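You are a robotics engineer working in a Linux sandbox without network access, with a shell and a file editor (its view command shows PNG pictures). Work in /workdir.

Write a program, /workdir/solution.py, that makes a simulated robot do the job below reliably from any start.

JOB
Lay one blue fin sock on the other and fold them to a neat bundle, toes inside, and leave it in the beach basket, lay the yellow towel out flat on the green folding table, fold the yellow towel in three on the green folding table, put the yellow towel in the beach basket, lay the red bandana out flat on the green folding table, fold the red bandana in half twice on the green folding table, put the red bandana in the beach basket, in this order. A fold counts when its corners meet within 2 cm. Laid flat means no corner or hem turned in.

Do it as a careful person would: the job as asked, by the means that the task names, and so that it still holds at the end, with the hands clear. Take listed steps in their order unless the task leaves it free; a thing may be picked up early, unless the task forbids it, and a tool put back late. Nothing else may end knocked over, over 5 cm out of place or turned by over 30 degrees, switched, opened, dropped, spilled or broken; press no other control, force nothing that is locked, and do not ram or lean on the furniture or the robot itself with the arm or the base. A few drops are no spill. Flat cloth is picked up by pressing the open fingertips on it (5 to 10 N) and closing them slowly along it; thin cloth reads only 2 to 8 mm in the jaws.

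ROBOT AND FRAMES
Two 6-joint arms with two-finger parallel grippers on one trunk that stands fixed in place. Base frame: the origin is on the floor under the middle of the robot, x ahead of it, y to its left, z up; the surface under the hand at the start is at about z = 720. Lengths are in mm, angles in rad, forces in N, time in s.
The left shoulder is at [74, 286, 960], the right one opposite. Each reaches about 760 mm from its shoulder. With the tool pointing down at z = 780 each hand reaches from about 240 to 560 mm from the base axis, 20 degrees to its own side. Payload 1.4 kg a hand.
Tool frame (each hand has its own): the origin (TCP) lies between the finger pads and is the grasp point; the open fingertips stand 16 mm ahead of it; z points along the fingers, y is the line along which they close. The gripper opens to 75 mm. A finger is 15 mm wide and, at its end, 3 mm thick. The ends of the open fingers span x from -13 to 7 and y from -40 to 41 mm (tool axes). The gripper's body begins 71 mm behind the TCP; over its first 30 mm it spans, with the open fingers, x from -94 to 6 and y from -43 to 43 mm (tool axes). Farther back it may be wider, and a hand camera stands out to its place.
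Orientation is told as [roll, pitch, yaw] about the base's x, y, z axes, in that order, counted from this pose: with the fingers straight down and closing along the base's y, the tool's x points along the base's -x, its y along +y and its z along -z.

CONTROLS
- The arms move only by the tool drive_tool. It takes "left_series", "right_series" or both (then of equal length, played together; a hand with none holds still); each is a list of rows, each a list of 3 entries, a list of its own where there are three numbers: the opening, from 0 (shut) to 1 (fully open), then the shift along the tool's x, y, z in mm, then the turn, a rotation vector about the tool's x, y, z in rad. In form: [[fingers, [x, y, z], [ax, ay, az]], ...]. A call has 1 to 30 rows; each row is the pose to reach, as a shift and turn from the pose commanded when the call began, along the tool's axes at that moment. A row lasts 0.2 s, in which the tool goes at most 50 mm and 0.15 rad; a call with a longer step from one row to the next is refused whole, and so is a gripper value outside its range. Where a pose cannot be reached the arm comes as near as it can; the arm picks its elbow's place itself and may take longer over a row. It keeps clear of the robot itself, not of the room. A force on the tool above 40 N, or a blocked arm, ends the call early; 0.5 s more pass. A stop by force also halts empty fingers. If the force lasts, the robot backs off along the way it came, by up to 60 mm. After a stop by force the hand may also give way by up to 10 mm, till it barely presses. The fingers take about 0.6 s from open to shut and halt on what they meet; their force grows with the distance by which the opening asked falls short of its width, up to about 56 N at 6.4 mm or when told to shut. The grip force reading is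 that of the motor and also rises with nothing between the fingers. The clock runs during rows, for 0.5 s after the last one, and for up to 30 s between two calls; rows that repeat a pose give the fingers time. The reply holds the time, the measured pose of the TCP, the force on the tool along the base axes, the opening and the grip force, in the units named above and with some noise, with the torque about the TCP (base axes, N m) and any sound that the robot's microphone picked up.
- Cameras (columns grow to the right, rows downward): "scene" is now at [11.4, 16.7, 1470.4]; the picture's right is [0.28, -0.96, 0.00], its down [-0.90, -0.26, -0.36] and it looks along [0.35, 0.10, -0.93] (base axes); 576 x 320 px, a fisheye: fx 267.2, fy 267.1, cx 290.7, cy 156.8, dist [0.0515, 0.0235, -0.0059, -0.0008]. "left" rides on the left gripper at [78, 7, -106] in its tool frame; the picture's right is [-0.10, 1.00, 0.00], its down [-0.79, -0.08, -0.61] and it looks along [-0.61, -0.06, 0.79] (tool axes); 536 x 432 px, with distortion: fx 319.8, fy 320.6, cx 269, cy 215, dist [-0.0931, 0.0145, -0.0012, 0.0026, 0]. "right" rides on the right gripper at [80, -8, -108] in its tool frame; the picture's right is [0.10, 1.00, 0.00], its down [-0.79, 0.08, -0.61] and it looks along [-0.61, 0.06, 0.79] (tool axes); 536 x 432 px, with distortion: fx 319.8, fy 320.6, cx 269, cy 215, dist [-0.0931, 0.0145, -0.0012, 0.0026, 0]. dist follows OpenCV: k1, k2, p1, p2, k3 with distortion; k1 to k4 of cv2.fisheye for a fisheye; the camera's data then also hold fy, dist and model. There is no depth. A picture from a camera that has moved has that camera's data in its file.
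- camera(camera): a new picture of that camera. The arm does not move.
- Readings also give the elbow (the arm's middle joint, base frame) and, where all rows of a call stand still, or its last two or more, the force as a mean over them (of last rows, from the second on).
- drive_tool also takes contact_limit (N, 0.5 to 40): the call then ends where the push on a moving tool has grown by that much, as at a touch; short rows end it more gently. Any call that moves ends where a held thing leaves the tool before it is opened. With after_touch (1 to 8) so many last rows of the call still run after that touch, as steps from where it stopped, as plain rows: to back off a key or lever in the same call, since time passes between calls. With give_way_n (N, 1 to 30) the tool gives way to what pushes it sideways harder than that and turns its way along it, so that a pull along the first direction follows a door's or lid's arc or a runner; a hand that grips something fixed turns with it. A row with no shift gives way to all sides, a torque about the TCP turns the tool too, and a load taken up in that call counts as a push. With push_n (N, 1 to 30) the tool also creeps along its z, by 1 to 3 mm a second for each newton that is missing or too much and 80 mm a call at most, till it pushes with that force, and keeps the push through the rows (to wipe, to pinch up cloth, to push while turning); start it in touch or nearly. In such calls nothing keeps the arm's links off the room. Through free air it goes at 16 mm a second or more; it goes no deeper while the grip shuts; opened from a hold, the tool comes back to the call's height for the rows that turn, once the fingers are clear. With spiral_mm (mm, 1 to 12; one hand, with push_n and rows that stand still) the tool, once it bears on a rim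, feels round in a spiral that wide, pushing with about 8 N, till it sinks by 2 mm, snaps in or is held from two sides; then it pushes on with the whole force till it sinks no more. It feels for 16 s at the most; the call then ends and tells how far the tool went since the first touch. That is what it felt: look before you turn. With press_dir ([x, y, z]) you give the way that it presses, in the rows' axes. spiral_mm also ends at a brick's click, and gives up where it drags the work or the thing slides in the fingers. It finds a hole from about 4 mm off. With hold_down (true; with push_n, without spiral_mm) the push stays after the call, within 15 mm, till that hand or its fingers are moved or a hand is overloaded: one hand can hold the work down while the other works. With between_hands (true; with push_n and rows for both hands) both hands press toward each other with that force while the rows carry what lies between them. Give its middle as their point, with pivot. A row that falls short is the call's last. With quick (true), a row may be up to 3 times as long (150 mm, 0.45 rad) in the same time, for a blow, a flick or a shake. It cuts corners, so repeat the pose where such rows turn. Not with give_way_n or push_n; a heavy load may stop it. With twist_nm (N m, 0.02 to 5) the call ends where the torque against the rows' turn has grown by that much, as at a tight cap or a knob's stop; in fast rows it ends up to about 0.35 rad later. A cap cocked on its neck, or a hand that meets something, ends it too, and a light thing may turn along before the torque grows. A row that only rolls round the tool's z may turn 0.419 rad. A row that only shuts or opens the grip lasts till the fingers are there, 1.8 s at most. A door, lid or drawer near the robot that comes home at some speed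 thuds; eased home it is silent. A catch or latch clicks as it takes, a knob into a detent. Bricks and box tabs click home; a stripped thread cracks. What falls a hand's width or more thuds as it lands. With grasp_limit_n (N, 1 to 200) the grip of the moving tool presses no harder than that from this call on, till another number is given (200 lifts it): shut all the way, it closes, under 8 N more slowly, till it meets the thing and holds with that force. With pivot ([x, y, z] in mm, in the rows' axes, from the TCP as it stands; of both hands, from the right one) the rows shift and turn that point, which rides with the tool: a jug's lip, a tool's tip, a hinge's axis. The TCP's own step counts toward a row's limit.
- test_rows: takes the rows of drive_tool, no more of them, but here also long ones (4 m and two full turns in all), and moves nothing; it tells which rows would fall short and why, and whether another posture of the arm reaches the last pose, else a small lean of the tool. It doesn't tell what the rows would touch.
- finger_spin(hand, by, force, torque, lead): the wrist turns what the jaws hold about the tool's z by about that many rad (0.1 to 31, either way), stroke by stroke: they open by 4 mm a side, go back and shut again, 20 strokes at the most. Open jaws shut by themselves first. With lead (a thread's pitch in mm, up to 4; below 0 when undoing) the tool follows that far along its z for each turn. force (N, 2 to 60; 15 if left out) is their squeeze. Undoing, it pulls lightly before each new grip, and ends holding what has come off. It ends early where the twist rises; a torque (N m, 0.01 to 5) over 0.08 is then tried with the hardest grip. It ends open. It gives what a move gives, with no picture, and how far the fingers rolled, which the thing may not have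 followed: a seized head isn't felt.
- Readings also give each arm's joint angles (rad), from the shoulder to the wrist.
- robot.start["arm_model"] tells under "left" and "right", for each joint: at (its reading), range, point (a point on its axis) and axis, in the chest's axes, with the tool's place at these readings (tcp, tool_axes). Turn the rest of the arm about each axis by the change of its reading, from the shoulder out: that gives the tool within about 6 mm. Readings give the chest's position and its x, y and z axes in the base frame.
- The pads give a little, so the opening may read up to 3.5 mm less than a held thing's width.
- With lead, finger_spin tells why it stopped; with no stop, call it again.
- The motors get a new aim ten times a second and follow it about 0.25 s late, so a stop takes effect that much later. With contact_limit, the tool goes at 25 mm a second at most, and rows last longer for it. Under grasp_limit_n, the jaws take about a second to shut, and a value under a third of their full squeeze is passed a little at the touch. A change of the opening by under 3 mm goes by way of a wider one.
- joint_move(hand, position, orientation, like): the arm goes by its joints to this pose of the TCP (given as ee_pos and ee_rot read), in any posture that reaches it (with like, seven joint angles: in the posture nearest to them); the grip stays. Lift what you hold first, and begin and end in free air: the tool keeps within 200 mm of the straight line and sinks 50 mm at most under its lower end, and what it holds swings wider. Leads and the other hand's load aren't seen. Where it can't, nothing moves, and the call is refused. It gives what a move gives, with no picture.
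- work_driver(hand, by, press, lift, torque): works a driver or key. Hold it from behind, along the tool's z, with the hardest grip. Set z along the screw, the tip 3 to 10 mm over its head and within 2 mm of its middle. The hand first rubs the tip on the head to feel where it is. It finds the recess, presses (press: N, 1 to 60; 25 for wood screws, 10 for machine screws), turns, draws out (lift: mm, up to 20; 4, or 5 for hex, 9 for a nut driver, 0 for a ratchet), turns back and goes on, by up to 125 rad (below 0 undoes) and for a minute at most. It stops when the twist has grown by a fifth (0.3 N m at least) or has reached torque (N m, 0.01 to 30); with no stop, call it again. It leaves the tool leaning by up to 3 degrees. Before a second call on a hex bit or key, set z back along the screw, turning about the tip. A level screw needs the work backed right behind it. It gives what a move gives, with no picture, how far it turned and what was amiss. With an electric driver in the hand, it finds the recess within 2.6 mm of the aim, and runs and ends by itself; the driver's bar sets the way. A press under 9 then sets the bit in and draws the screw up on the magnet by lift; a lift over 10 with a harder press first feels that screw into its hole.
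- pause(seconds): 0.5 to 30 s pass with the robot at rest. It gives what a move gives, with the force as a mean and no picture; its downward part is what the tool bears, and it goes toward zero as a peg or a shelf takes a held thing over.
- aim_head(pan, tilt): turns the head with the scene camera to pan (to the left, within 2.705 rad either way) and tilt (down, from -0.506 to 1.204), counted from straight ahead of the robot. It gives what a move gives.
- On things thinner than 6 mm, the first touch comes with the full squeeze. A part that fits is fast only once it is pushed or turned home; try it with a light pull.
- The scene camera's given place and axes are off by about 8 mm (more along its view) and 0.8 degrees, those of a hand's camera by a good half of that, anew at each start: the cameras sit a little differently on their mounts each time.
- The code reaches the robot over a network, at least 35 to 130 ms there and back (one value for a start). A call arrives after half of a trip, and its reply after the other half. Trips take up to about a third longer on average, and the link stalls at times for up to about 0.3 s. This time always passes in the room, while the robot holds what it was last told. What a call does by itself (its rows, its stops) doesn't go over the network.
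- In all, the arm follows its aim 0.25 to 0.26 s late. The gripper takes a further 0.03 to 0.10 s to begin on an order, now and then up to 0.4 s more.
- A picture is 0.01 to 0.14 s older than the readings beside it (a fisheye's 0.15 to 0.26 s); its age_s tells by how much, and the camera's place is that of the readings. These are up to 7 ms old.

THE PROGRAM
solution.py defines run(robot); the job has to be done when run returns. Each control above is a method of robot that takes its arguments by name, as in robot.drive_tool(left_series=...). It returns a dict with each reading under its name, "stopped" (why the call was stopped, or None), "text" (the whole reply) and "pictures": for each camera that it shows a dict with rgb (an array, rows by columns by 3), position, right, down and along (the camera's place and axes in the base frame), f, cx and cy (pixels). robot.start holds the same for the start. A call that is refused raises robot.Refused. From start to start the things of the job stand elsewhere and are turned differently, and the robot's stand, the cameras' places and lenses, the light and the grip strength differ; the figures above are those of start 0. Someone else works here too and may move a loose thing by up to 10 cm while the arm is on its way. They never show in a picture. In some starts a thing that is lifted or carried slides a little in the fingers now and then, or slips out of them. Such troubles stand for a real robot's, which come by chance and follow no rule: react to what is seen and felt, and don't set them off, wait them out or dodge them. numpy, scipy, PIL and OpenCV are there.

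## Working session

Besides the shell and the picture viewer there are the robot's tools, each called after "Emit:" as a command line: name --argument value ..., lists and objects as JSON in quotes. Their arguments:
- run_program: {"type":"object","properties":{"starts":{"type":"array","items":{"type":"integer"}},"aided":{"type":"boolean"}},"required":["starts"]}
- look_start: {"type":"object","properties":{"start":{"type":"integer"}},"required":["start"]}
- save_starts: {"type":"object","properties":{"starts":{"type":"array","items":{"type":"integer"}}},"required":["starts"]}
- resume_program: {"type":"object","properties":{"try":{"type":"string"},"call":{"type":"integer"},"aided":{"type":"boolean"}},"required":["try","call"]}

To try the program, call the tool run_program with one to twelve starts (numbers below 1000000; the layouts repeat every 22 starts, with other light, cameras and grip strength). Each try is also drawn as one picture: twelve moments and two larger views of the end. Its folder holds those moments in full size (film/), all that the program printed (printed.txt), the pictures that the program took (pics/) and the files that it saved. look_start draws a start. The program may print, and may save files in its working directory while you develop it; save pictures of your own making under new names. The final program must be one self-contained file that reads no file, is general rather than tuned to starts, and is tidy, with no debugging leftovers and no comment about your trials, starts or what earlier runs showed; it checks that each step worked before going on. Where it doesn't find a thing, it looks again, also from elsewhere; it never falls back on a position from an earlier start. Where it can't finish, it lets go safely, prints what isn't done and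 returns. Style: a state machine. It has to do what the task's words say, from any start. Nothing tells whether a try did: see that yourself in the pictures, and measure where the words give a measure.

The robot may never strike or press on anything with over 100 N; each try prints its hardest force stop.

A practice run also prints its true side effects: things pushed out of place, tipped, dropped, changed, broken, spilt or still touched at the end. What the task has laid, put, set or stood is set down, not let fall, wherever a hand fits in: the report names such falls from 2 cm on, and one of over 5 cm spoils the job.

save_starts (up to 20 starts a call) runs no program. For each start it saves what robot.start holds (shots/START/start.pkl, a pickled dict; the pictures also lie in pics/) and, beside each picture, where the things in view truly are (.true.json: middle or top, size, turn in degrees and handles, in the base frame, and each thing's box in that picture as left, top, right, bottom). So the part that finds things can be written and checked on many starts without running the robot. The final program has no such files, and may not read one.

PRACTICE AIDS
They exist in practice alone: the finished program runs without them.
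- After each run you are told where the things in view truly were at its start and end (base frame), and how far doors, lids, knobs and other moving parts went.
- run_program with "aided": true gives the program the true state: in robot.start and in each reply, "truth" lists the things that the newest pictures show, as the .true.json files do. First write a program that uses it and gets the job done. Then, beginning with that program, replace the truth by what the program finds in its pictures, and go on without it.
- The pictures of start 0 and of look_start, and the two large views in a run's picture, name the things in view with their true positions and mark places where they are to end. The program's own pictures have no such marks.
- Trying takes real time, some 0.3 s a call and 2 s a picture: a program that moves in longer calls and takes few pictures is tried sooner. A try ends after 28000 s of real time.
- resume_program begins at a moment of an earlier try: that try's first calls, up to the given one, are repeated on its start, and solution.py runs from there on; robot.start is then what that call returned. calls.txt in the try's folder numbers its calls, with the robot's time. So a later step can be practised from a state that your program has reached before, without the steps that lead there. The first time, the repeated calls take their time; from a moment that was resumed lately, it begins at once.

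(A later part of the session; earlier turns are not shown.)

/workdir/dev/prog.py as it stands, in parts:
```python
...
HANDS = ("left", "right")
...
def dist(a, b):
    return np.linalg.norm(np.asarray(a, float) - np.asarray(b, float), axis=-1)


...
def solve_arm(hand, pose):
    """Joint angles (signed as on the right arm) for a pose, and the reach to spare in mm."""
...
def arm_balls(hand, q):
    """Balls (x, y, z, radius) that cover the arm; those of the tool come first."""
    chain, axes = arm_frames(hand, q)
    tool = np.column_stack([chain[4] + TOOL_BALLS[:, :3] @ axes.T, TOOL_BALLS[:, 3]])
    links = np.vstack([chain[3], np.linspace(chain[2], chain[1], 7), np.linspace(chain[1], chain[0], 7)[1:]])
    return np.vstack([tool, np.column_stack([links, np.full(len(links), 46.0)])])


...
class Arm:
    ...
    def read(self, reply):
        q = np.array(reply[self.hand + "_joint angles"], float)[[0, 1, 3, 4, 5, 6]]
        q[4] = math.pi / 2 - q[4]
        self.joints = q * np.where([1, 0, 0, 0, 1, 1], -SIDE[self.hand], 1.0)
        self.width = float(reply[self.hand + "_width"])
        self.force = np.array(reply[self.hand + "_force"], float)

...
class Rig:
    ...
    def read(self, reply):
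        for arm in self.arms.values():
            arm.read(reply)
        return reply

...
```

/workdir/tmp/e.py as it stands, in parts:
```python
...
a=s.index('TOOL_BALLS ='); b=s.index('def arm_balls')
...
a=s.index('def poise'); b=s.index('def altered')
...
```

View /workdir/tmp/a.png

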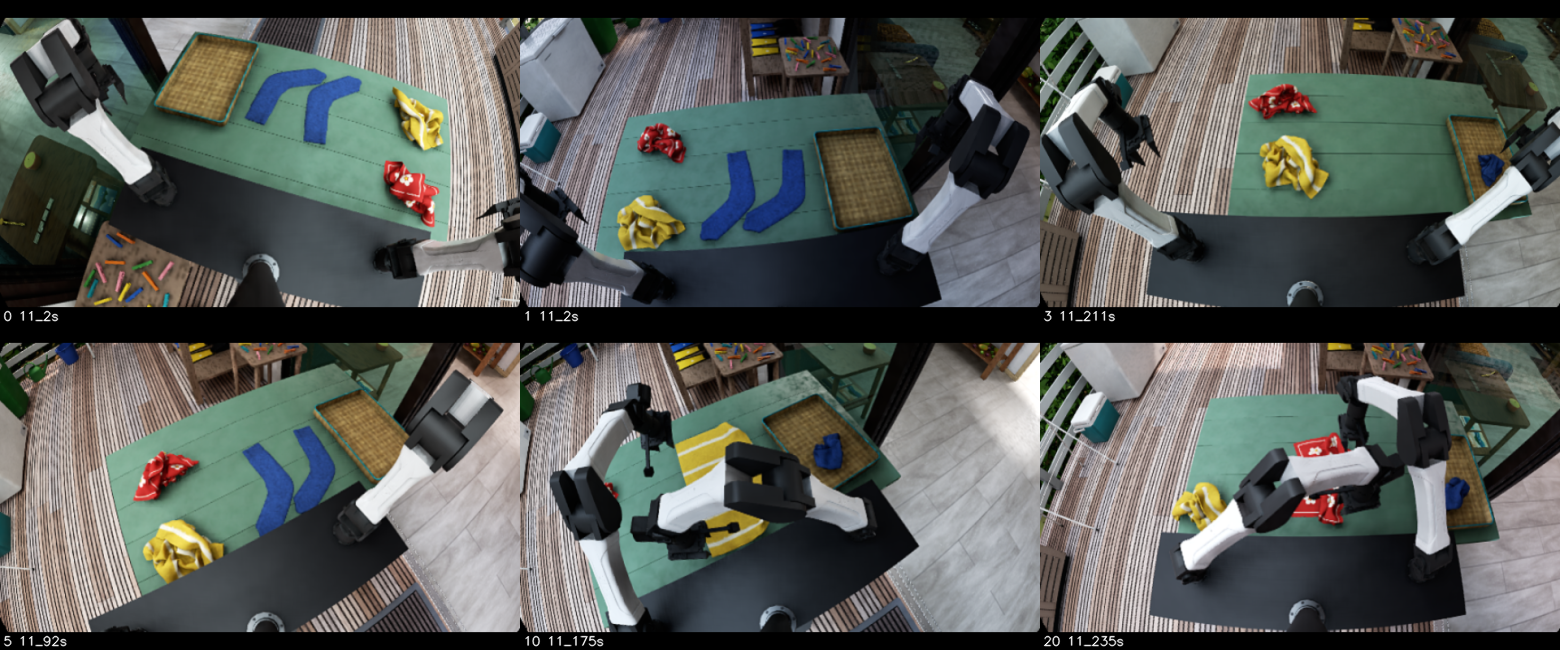

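```bash
cd /workdir && cat > tmp/t4.py <<'E'
import sys,re; sys.path.insert(0,'/workdir/dev')
from off import *
for s in (10,11,4,6,20):
    P={}; seen=0; last=-9; L=open(f'runs/012_start{s}/full.txt').read().split('\n'); hist=[]
    bad=[int(l[1:].split()[0]) for l in L if 'meet the other' in l]; bad=[b for b in bad if b-1 not in bad]
    for l in L:
        m=re.match(r'\[(\d+) \d+s\]\s+([lr]) \[(.*?)\] off \[(.*?)\]',l)
        if m:
            h='left' if m[2]=='l' else 'right'; p=np.array(m[3].split(),float); o=np.array(m[4].split(),float); P[h]=p
            n=int(m[1])
            if n in bad or n+1 in bad:
                A,B=(arm_balls(k,solve_arm(k,P[k])[0]) for k in HANDS); D=dist(A[:,None,:3],B[None,:,:3])-A[:,None,3]-B[None,:,3]
                print(s,n,h[0],p.round(1).tolist(),o,*([round(D.min()),divmod(int(D.argmin()),len(B))] if h=='right' else []))
E
python3 tmp/t4.py; for s in 12 14 18; do echo == $s; grep -E "LOOK|pair|single|taut|VARIANT|FOLD|SETBACK" runs/012_start$s/log.txt | head -42| W=150 dev/lg | sed 's/flat False//; s/ open//'; done
```

```text
10 85 r [227.5, 81.9, 795.0, 1.2, 0.1, -0.0, 70.0] [-2.  3.  2.] 151 (22, 2)
10 86 l [572.0, 67.1, 795.0, -0.4, 0.4, -0.0, 70.0] [ 2. 16. 65.]
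11 63 l [523.0, 230.0, 726.0, -0.8, 0.0, 0.0, 33.1] [-0. -2.  3.]
11 63 r [277.0, 230.0, 726.0, -0.7, -0.1, 0.2, 33.9] [ 3. -1. 14.] 37 (17, 10)
11 64 l [523.0, 230.0, 799.0, -0.8, 0.0, 0.0, 33.1] [ -4.  -0. -19.]
11 64 r [277.0, 230.0, 799.0, -0.7, -0.1, 0.2, 33.9] [ 3. -3. -4.] 16 (20, 8)
11 84 l [516.5, -262.0, 1196.0, -0.8, 1.8, -0.2, 0.0] [ 1.  0. -3.]
11 84 r [283.5, -262.0, 1196.0, 0.8, 0.7, -0.5, 0.0] [ 2.  3. -1.] 125 (3, 3)
11 85 l [516.5, 228.0, 726.0, -0.8, 0.0, 0.0, 0.0] [  -1. -192.  180.]
11 85 r [283.5, 228.0, 726.0, 0.8, 0.4, 0.2, 0.0] [   0. -196.  182.] 16 (17, 10)
4 87 r [268.6, 116.2, 795.0, 0.8, 0.3, 0.0, 70.0] [-4. -1.  3.] 165 (22, 2)
4 88 l [537.2, 101.0, 795.0, -0.3, 0.2, -0.0, 70.0] [-9. 34. 85.]
6 192 l [639.7, 194.2, 780.0, -0.8, 0.6, 0.0, 0.0] [-7. -4. -7.]
6 192 r [293.3, 181.8, 780.0, 1.5, 0.3, -0.0, 0.0] [ 6. -3. -4.] 29 (17, 10)
6 193 l [470.0, 162.4, 1250.0, 0.8, 0.5, -0.9, 0.0] [ 157.   30. -416.]
6 193 r [470.0, -162.4, 1250.0, 2.2, -0.2, -0.8, 0.0] [-171.  343. -447.] 182 (8, 3)
20 91 l [230.8, -120.4, 707.0, -1.3, 0.0, 0.0, 0.0] [ 3. -3. 17.]
20 91 r [536.8, -135.5, 704.0, 0.2, 0.4, 0.0, 0.0] [11.  7. 19.] 30 (10, 18)
20 92 l [233.9, -119.6, 736.0, -1.3, 0.0, 0.0, 56.0] [-1.  2.  7.]
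20 109 l [236.2, -136.5, 780.0, -1.2, 0.1, 0.0, 0.0] [ 7.  3. -4.]
20 109 r [532.4, -126.6, 780.0, 0.4, 0.4, -0.0, 0.0] [-8.  2. -9.] 12 (10, 17)
20 110 l [470.0, 131.6, 1250.0, -2.2, -0.2, 0.8, 0.0] [-196. -234. -337.]
20 110 r [470.0, -131.6, 1250.0, -1.3, -0.1, 1.0, 0.0] [  55.  -15. -335.] 112 (2, 8)
20 112 l [260.0, -102.2, 745.0, -1.4, 0.0, 0.0, 32.5] [-0.  2. -1.]
20 112 r [446.8, -146.4, 745.0, 0.0, 0.0, 0.0, 32.7] [5. 2. 6.] 8 (2, 8)
20 113 l [260.0, -102.2, 818.0, -1.4, 0.0, 0.0, 32.5] [ -1.   5. -16.]
20 113 r [446.8, -146.4, 818.0, 0.0, 0.0, 0.0, 32.7] [ 3.  1. -1.] -4 (10, 15)
== 12
[88 124s] LOOK 0.26  [0.39 0.02 0.03 0.06] [187 123 83 263] [257 232] 0.69
[88 124s] single 0.54 left [360.76 252.91 -0.08 0 ]
[105 153s] LOOK 0.48  [0.73 0.22 0.93 0.03] [342 218 361 191] [194 550] 0.69
[105 153s] pair 1.06 0.88 1.08 [[289  254  0.51 0  0.27] [572  -176  0.15 0.3  -0.93]]
[125 183s] taut 554.43 540.37 [3.2 #3:12 4.4 #1:13] length 228.00 [-1 0]
[132 196s] LOOK 0.60  [0.95 0.95 0.03 0.04] [448 288 469 263] [262 549] 0.62
[132 196s] pair 1.24 1.10 1.10 [[477  135  -1.6 0  3.7] [485  -127  1.33 0  -0.55]]
[154 224s] SETBACK the two hands cannot go this way together
[169 253s] LOOK 0.30  [0.04 0.06 0.05 0.03] [215 108 382 92] [461 130] 0.78
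[169 253s] single 0.21 left [619.86 65.83 -0.62 0.6 ]
[188 286s] LOOK 0.41  [0.03 0.03 0.04] [213 205 304 100] [204 444] 0.68
[188 286s] single 0.45 left [356.13 -64.37 -0.99 0 ]
[206 321s] LOOK 0.33  [0.03 0.03 0.49 0.02 0.03] [212 121 109 40] [217 372] 0.63
[206 321s] pair 0.16 0.64 0.44 [[447  235  -1.04 0  1.83] [397  -22  1.62 0  -2.93]]
[226 348s] taut 401.96 388.47 [3.1 #2:92 2.7 #0:71] length 316.00 [-1 0]
[233 361s] LOOK 0.44  [0.03 0.37 0.38 0.06 0.02] [311 288 331 57] [291 417] 0.55
[233 361s] pair 0.20 0.52 0.53 [[376  98  -1.8 0  3.9] [503  -162  0.98 0  -0.2 ]]
[254 394s] SETBACK the two hands cannot go this way together
[260 405s] LOOK 0.35  [0.15 0.03 0.04] [349 142 170 71] [425 172] 0.72
[260 405s] single 0.30 right [301.48 -55.65 -0.03 0 ]
[269 418s] SETBACK a move fell short: stopped in row 10 right hand: the held thing left the tool; the commanded pose is now the measured one
[276 429s] LOOK 0.24  [0.76 0.02 0.02 0.06 0.05 0.01 0.16] [258 112 139 196] [263 198] 0.70
[276 429s] pair 0.10 0.91 0.20 [[476  28  -0.39 0.1  -0.4 ] [354  -133  0.55 0  -2.65]]
[301 463s] SETBACK the two hands cannot go this way together
[316 487s] LOOK 0.28  [0.02 0.03 0.36] [310 123 358 110] [394 142] 0.78
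[316 487s] single 0.51 left [226.77 56.44 0.45 -0.3 ]
[333 523s] LOOK 0.53  [0.89 0.11 0.11 0.93 0.25] [404 74 400 123] [239 508] 0.66
== 14
[24 56s] LOOK 0.15  [0.03 0.85] [150 159 186 130] [280 174] 0.69
[24 56s] single 1.00 left [499.95 200.55 -0.7 0 ]
[42 90s] LOOK 0.37  [0.09 0.27] [308 216 202 302] [191 503] 0.67
[42 90s] pair 0.23 0.45 0.45 [[326  203  -1.65 0  0.08] [449  -187  1.51 0  -2.82]]
[56 116s] taut 449.15 433.54 [2.8 #1:49 1.8 #3:52] length 268.00 [-1 0]
[63 129s] LOOK 0.45  [0.56 0.56 0.78 0.09 0.05] [403 291 323 347] [281 498] 0.56
[63 129s] pair 1.50 0.71 0.93 [[473  59  -1.28 0  2.06] [277  -225  0.68 0  -1.46]]
[83 165s] taut 385.07 370.97 [2.0 #0:20 1.4 #3:87] length 332.00 [-1 0]
[86 173s] SETBACK a move fell short: out of reach
[91 178s] LOOK 0.65  [0.92 0.76 0.04 0.06] [352 364 411 151] [373 414] 0.74
[91 178s] pair 2.51 1.07 0.91 [[613  87  -1.02 0.6  2.06] [454  -256  0.22 0  -1 ]]
[109 208s] taut 378.04 356.45 [1.6 #1:27 1.9 #2:16] length 484.00 [-1 0]
[116 227s] LOOK 0.67  [0.85 0.26 0.04 0.07 0.05] [387 226 362 258] [326 407] 0.90
[116 227s] pair 0.77 1.00 0.45 [[518  9  -1.24 0.4  2.82] [504  -176  0.63 0  -1.42]]
[129 252s] taut 186.26 142.13 [1.8 #3:132 2.1 #3:15] length 456.00 [-1 0]
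[136 266s] LOOK 0.30  [0.17 0.15 0.16 0.45 0.35 0.63] [208 296 90 272] [411 192] 0.68
[136 266s] pair 0.38 0.78 0.45 [[578  37  -1.22 0.6  3.05] [241  -57  -0.79 -0.1  0.01]]
[152 293s] taut 409.62 388.17 [2.7 #2:150 3.1 #3:7] length 336.00 [-1 0]
[159 307s] LOOK 0.47  [0.13 0.31 0.09 0.07] [300 291 25 374] [309 401] 0.66
[159 307s] pair 0.19 0.45 0.45 [[513  30  -1.44 0.3  2.75] [283  -172  0.95 0  0.62]]
[172 336s] taut 326.27 311.51 [2.3 #0:82 3.9 #3:15] length 392.00 [-1 0]
[179 356s] LOOK 0.42  [0.01 0.07 0.03] [331 87 165 238] [275 375] 0.72
[179 356s] pair 0.16 0.45 0.45 [[314  162  -0.53 0  1.84] [478  -42  1.13 0.1  -2.44]]
[196 379s] taut 341.20 324.95 [2.6 #0:55 3.3 #2:90] length 284.00 [-1 0]
[203 402s] LOOK 0.31  [0.05 0.27 0.15] [199 262 110 255] [261 353] 0.58
[203 402s] pair 0.31 0.42 0.45 [[479  37  -1.28 0.4  2.07] [358  -145  0.94 0  -2.25]]
[227 434s] taut 438.34 422.54 [2.4 #3:3 1.6 #1:60] length 268.00 [-1 0]
[234 446s] LOOK 0.39  [0.29 0.04 0.08 0.04] [341 248 230 348] [317 358] 0.59
[234 446s] pair 0.22 0.44 0.45 [[504  -22  -1.44 0.4  2.23] [358  -158  0.8  0.4  -2.11]]
[247 471s] taut 199.30 160.45 [1.9 #2:7 2.1 #2:158] length 344.00 [-1 0]
[250 480s] SETBACK a move fell short: out of reach
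[256 488s] LOOK 0.40  [0.05 0.48 0.05 0.06] [148 302 140 340] [392 204] 0.87
[256 488s] pair 0.66 0.63 0.45 [[625  45  -0.6  0.6  1.65] [339  48  -0.18 0  1.49]]
[266 505s] SETBACK a move fell short: out of reach
[270 511s] SETBACK a move fell short: out of reach
[271 512s] SETBACK a move fell short: out of reach
[272 513s] SETBACK a move fell short: out of reach
== 18
[86 122s] LOOK 0.28  [0.02 0.03 0.06 0.1] [191 120 71 254] [192 264] 0.72
[86 122s] single 0.25 left [339.62 182.57 -0.6 0 ]
[103 155s] LOOK 0.46  [0.79 0.67 0.04 0.07 0.04] [366 191 263 238] [209 526] 0.64
[103 155s] pair 0.40 0.94 0.44 [[384  194  1.48 0  -3.57] [593  -188  0.22 0.3  -1 ]]
[118 183s] taut 455.17 434.87 [4.7 #3:30 3.2 #1:18] length 188.00 [-1 0]
[125 196s] LOOK 0.45  [0.93 0.04 0.02 0.01] [376 272 411 58] [182 507] 0.51
[125 196s] pair 0.95 1.08 0.45 [[350  213  1.47 0  -3.57] [489  -70  1.23 0.1  -2.02]]
[144 228s] taut 315.31 273.65 [6.0 #3:120 3.8 #0:7] length 300.00 [-1 0]
[153 254s] LOOK 0.57  [0.12 0.01 0.02 0.95] [229 221 301 173] [182 356] 0.84
[153 254s] pair 0.47 1.10 0.45 [[347  11  -1.57 0.4  0 ] [344  -137  -0.57 0  0.04]]
[155 257s] SETBACK the towel is not where it was seen
[158 261s] LOOK 0.57  [0.15 0.01 0.02 0.95] [229 221 301 173] [182 356] 0.83
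[158 261s] pair 0.53 1.10 0.45 [[347  12  -1.57 0.4  0 ] [344  -137  -0.57 0  0.05]]
[160 264s] SETBACK the towel is not where it was seen
[163 268s] LOOK 0.57  [0.12 0.02 0.02 0.95] [229 221 301 173] [182 356] 0.84
[163 268s] pair 0.55 1.10 0.45 [[347  11  -1.57 0.4  0 ] [344  -137  -0.57 0  0.04]]
[165 271s] SETBACK the towel is not where it was seen
[168 276s] LOOK 0.57  [0.12 0.02 0.02 0.95] [229 221 301 173] [182 356] 0.84
[168 276s] pair 0.54 1.10 0.45 [[347  11  -1.57 0.4  0 ] [344  -137  -0.57 0  0.05]]
[170 279s] SETBACK the towel is not where it was seen
[173 283s] LOOK 0.57  [0.12 0.01 0.02 0.95] [229 221 301 173] [182 356] 0.83
[173 283s] pair 0.55 1.10 0.45 [[347  11  -1.57 0.4  0 ] [344  -137  -0.57 0  0.04]]
[175 286s] SETBACK the towel is not where it was seen
[178 290s] LOOK 0.57  [0.12 0.02 0.02 0.95] [229 221 301 173] [182 356] 0.84
[178 290s] pair 0.44 1.10 0.45 [[347  10  -1.57 0.4  0 ] [344  -137  -0.57 0  0.05]]
[180 293s] SETBACK the towel is not where it was seen
[183 298s] LOOK 0.57  [0.12 0.01 0.02 0.94] [229 221 301 173] [182 356] 0.84
[183 298s] pair 0.54 1.09 0.45 [[347  11  -1.57 0.4  0 ] [344  -137  -0.58 0  0.06]]
[185 301s] SETBACK the towel is not where it was seen
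[188 305s] LOOK 0.57  [0.12 0.01 0.02 0.94] [229 221 301 173] [182 356] 0.83
[188 305s] pair 0.49 1.09 0.45 [[347  9  -1.57 0.4  0 ] [344  -137  -0.58 0  0.06]]
[190 308s] SETBACK the towel is not where it was seen
[193 312s] LOOK 0.57  [0.12 0.01 0.02 0.95] [229 221 301 173] [182 356] 0.84
[193 312s] pair 0.53 1.10 0.45 [[347  10  -1.57 0.4  0 ] [344  -137  -0.57 0  0.05]]
[195 316s] SETBACK the towel is not where it was seen
[198 320s] LOOK 0.57  [0.12 0.02 0.02 0.95] [229 221 301 173] [182 356] 0.84
[198 320s] pair 0.50 1.10 0.45 [[347  11  -1.57 0.4  0 ] [344  -137  -0.57 0  0.05]]
[200 324s] SETBACK the towel is not where it was seen
[203 328s] LOOK 0.57  [0.12 0.02 0.02 0.95] [229 221 301 173] [182 356] 0.84
[203 328s] pair 0.52 1.10 0.45 [[347  11  -1.57 0.4  0 ] [344  -137  -0.56 0  0.03]]
[205 332s] SETBACK the towel is not where it was seen
```

```bash
cd /workdir && cat > dev/crop.py <<'E'
"""crop.py width cols files: the middle of table charts"""
import sys,cv2,numpy as np,os
w=int(sys.argv[1]); n=int(sys.argv[2]); out=[]
for f in sys.argv[3:]:
    im=cv2.imread(f); H,W=im.shape[:2]
    if W>900: im=im[H-640:H-30,W//2-420:W//2+340]
    im=cv2.resize(im,(w,int(w*0.8)),interpolation=cv2.INTER_AREA); t=f.split('start')[-1].split('/')[0]+' '+os.path.basename(f)[4:-4]
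    cv2.putText(im,t,(3,14),0,0.42,(255,255,255),1,cv2.LINE_AA); out.append(im)
while len(out)%n: out.append(out[0]*0)
cv2.imwrite('/workdir/tmp/a.png',np.vstack([np.hstack(out[i:i+n]) for i in range(0,len(out),n)]))
E
python3 dev/crop.py 270 6 runs/012_start12/dbg/*towel* runs/012_start14/dbg/*bandana*  $(ls runs/012_start18/dbg/*towel* | head -6)
```

```text
(no output)
```

View /workdir/tmp/a.png

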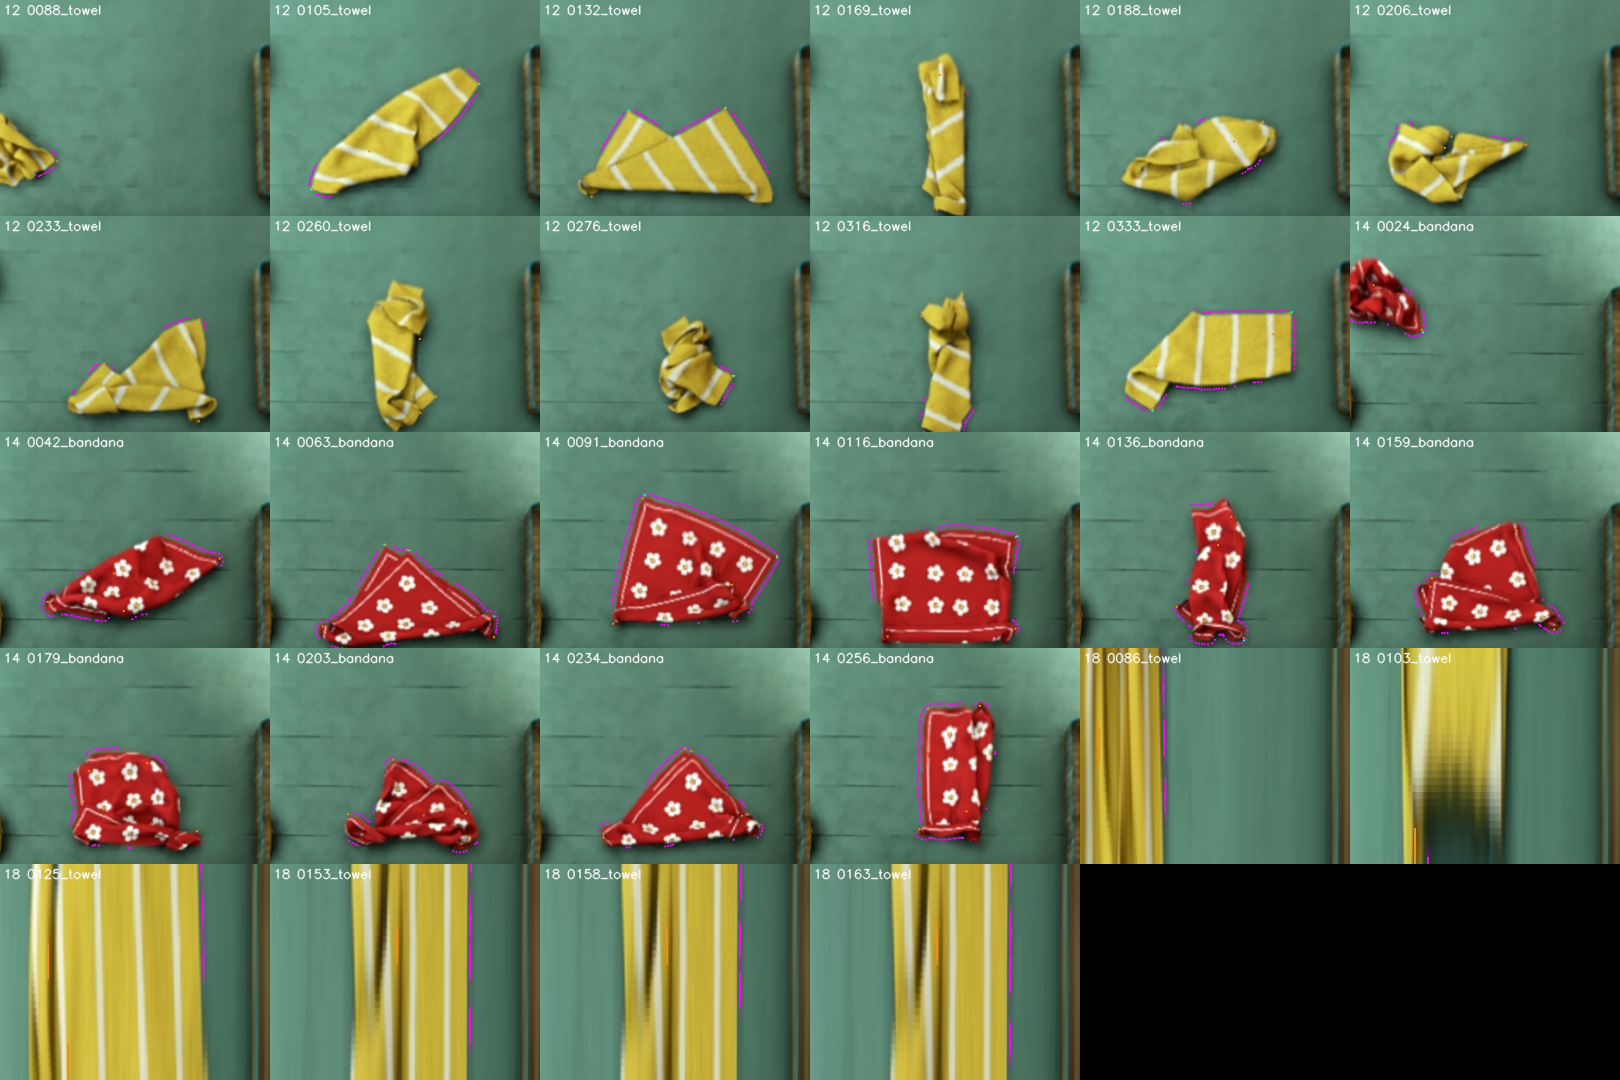

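```bash
cd /workdir && for s in 10 11 4 6 20; do echo == $s; grep -E "LOOK|pair|single|taut|VARIANT|FOLD" runs/012_start$s/log.txt | head -42| W=150 dev/lg | sed 's/flat False//; s/ open//'; done; grep -h table runs/012_start{18,3,5}/log.txt | dev/lg; python3 dev/crop.py 270 6 runs/012_start1[01]/dbg/*towel* runs/012_start{4,6,20}/dbg/*bandana* 
```

```text
== 10
[33 61s] LOOK 0.26  [0.01 0.03 0.02 0.03] [145 129 77 244] [248 203] 0.77
[33 61s] single 0.18 left [397.94 423.88 -0.97 0 ]
[50 97s] LOOK 0.38  [0.14 0.03 0.55] [183 87 357 275] [176 472] 0.68
[50 97s] pair 0.34 0.70 0.42 [[302  253  0.89 0  -0.11] [342  111  1.9  0.4  -0.33]]
[68 131s] taut 187.70 161.39 [2.7 #2:13 6.4 #3:82] length 440.00 [-1 0]
[84 159s] LOOK 0.92  [0.32 0.9 0.89 0.03] [382 214 486 265] [512 297] 0.89
[84 159s] pair 1.16 1.04 0.45 [[572  67  -0.35 0.4  1.66] [228  82  1.19 0.1  1.68]]
== 11
[24 65s] LOOK 0.26  [0.09 0.03 0.03 0.04 0.21] [121 118 78 242] [269 217] 0.71
[24 65s] single 0.36 left [255.92 352.53 1.38 0 ]
[40 96s] LOOK 0.45  [0.89 0.08 0.15 0.04 0.1] [261 203 365 104] [220 492] 0.62
[40 96s] pair 0.62 1.04 0.23 [[507  74  -1.09 0.1  0.31] [487  -183  0.86 0  -2.95]]
[60 124s] taut 277.23 249.04 [3.4 #2:170 3.9 #1:7] length 480.00 [0 1]
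[70 144s] LOOK 0.60  [0.04 0.45 0.84 0.95] [314 260 348 77] [405 299] 0.76
[70 144s] pair 2.75 0.99 1.10 [[294  258  0.55 0  -1.34] [248  28  2.08 0.4  -1.29]]
[83 163s] taut 254.58 236.08 [3.5 #1:7 2.3 #0:8] length 456.00 [0 1]
== 4
[24 51s] LOOK 0.15  [0.25 0.05 0.03 0.11 0.08] [139 169 211 109] [290 172] 0.66
[24 51s] single 0.40 left [592.42 210.32 0.42 0.3 ]
[42 86s] LOOK 0.33  [0.08 0.08 0.11] [170 288 263 195] [186 444] 0.70
[42 86s] pair 0.22 0.45 0.45 [[309  271  -0.68 0  1.99] [495  -72  -0.54 0  2.11]]
[55 115s] taut 390.57 358.75 [3.5 #1:28 3.5 #3:45] length 240.00 [-1 0]
[62 138s] LOOK 0.38  [0.9 0.19 0.09 0.25 0.11] [337 275 298 394] [396 310] 0.54
[62 138s] pair 1.24 1.05 0.45 [[480  37  -1.51 0.1  2.29] [228  -191  0.87 -0.2  -2.18]]
[79 170s] taut 340.51 271.64 [1.8 #2:7 2.8 #3:35] length 420.00 [-1 0]
[86 194s] LOOK 0.62  [0.0 0.6 0.03] [369 265 290 266] [372 350] 0.83
[86 194s] pair 0.67 0.75 0.45 [[537  101  -0.26 0.2  1.57] [269  116  0.83 0.3  1.52]]
== 6
[24 54s] LOOK 0.13  [0.02 0.07 0.05] [133 162 169 147] [279 170] 0.66
[24 54s] single 0.20 left [608.58 262.98 -1.11 0.5 ]
[42 90s] LOOK 0.26  [0.17 0.16 0.03] [37 296 260 49] [194 373] 0.64
[42 90s] pair 0.17 0.45 0.45 [[355  230  -1.28 0  2.59] [372  -66  0.78 0  -2.09]]
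[59 113s] taut 356.58 342.74 [2.9 #1:13 3.3 #3:46] length 216.00 [-1 0]
[68 141s] LOOK 0.40  [0.36 0.8 0.74 0.13 0.08] [197 300 238 337] [280 403] 0.62
[68 141s] pair 0.85 0.51 0.89 [[488  107  -1.16 0  1.95] [307  -178  -0.16 0  -0.62]]
[86 170s] LOOK 0.44  [0.74 0.81 0.13 0.12] [195 315 258 332] [304 393] 0.65
[86 170s] pair 0.88 0.89 0.96 [[507  94  -1.16 0.4  1.95] [466  -61  1.38 0.4  -2.17]]
[123 225s] taut 540.85 523.04 [2.1 #2:17 1.9 #0:23] length 244.00 [-1 0]
[130 242s] LOOK 0.48  [0.26 0.79 0.34 0.06] [350 324 370 386] [279 537] 0.55
[130 242s] pair 1.06 0.94 0.45 [[282  275  0.25 0  0.54] [479  23  2.45 -0.1  -3.76]]
[145 275s] taut 319.99 274.96 [2.1 #2:28 1.9 #3:45] length 444.00 [-1 0]
[154 291s] LOOK 0.61  [0.02 0.14 0.31 0.32 0.17] [371 291 265 230] [388 342] 0.82
[154 291s] pair 0.41 0.46 0.45 [[504  143  -0.26 0.4  1.57] [245  114  1.27 0  1.08]]
[170 314s] taut 300.51 276.02 [2.2 #1:39 2.2 #2:11] length 364.00 [-1 0]
[177 329s] LOOK 0.86  [0.12 0.58 0.3 0.48] [377 385 280 347] [418 397] 0.91
[177 329s] pair 0.94 0.73 0.45 [[641  196  -0.8  0.6  1.58] [291  183  1.51 0.3  0.84]]
== 20
[24 59s] LOOK 0.23  [0.05 0.47 0.33 0.21] [152 156 195 174] [262 230] 0.65
[24 59s] single 0.62 left [618.05 372.6 -0 0.4 ]
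[42 88s] LOOK 0.40  [0.02 0.08 0.1 0.67] [145 345 269 222] [226 488] 0.65
[42 88s] pair 0.11 0.23 0.45 [[394  135  -0.34 0  1.65] [465  -208  1.3  0  -2.08]]
[55 116s] taut 350.55 335.99 [2.6 #2:149 2.7 #1:12] length 300.00 [-1 0]
[62 129s] LOOK 0.52  [0.89 0.46 0.1 0.19] [315 397 307 124] [390 357] 0.64
[62 129s] pair 0.66 1.04 0.61 [[380  199  -0.34 0  1.13] [601  -18  0.98 0.6  -2.29]]
[75 152s] taut 309.05 262.09 [2.1 #3:23 1.5 #0:20] length 444.00 [-1 0]
[82 171s] LOOK 0.62  [0.09 0.89 0.07 0.47 0.33] [246 394 346 236] [417 323] 0.81
[82 171s] pair 0.53 0.48 0.45 [[238  -121  -1.33 0  -1.02] [537  -143  0.17 0.4  -1.48]]
[99 200s] LOOK 0.63  [0.12 0.76 0.06 0.38 0.28] [267 375 342 235] [424 329] 0.79
[99 200s] pair 0.49 0.43 0.45 [[247  -136  -1.25 0.1  -1.11] [536  -141  0.38 0.4  -1.69]]
[12 12s] table [580.5 -19 ] [519 1158] basket [390.5 -454.5] [401 293] 0.00
[66 74s] table [592.5 -19 ] [519 1158] basket [400.97 -452.54] [396 289] -0.01
[12 13s] table [526.5 -328 ] [645 1146] basket [418 -757.5] [370 293] 0.00
[63 72s] table [525 -326.5] [642 1161] basket [429.5 -761.5] [345 295] 0.00
[12 14s] table [511.5 -286 ] [615 1194] basket [392.67 -730.76] [359.29 304.3 ] 0.01
[67 79s] table [499.5 -271 ] [591 1158] basket [376 -706] [346 292] 0.00
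```

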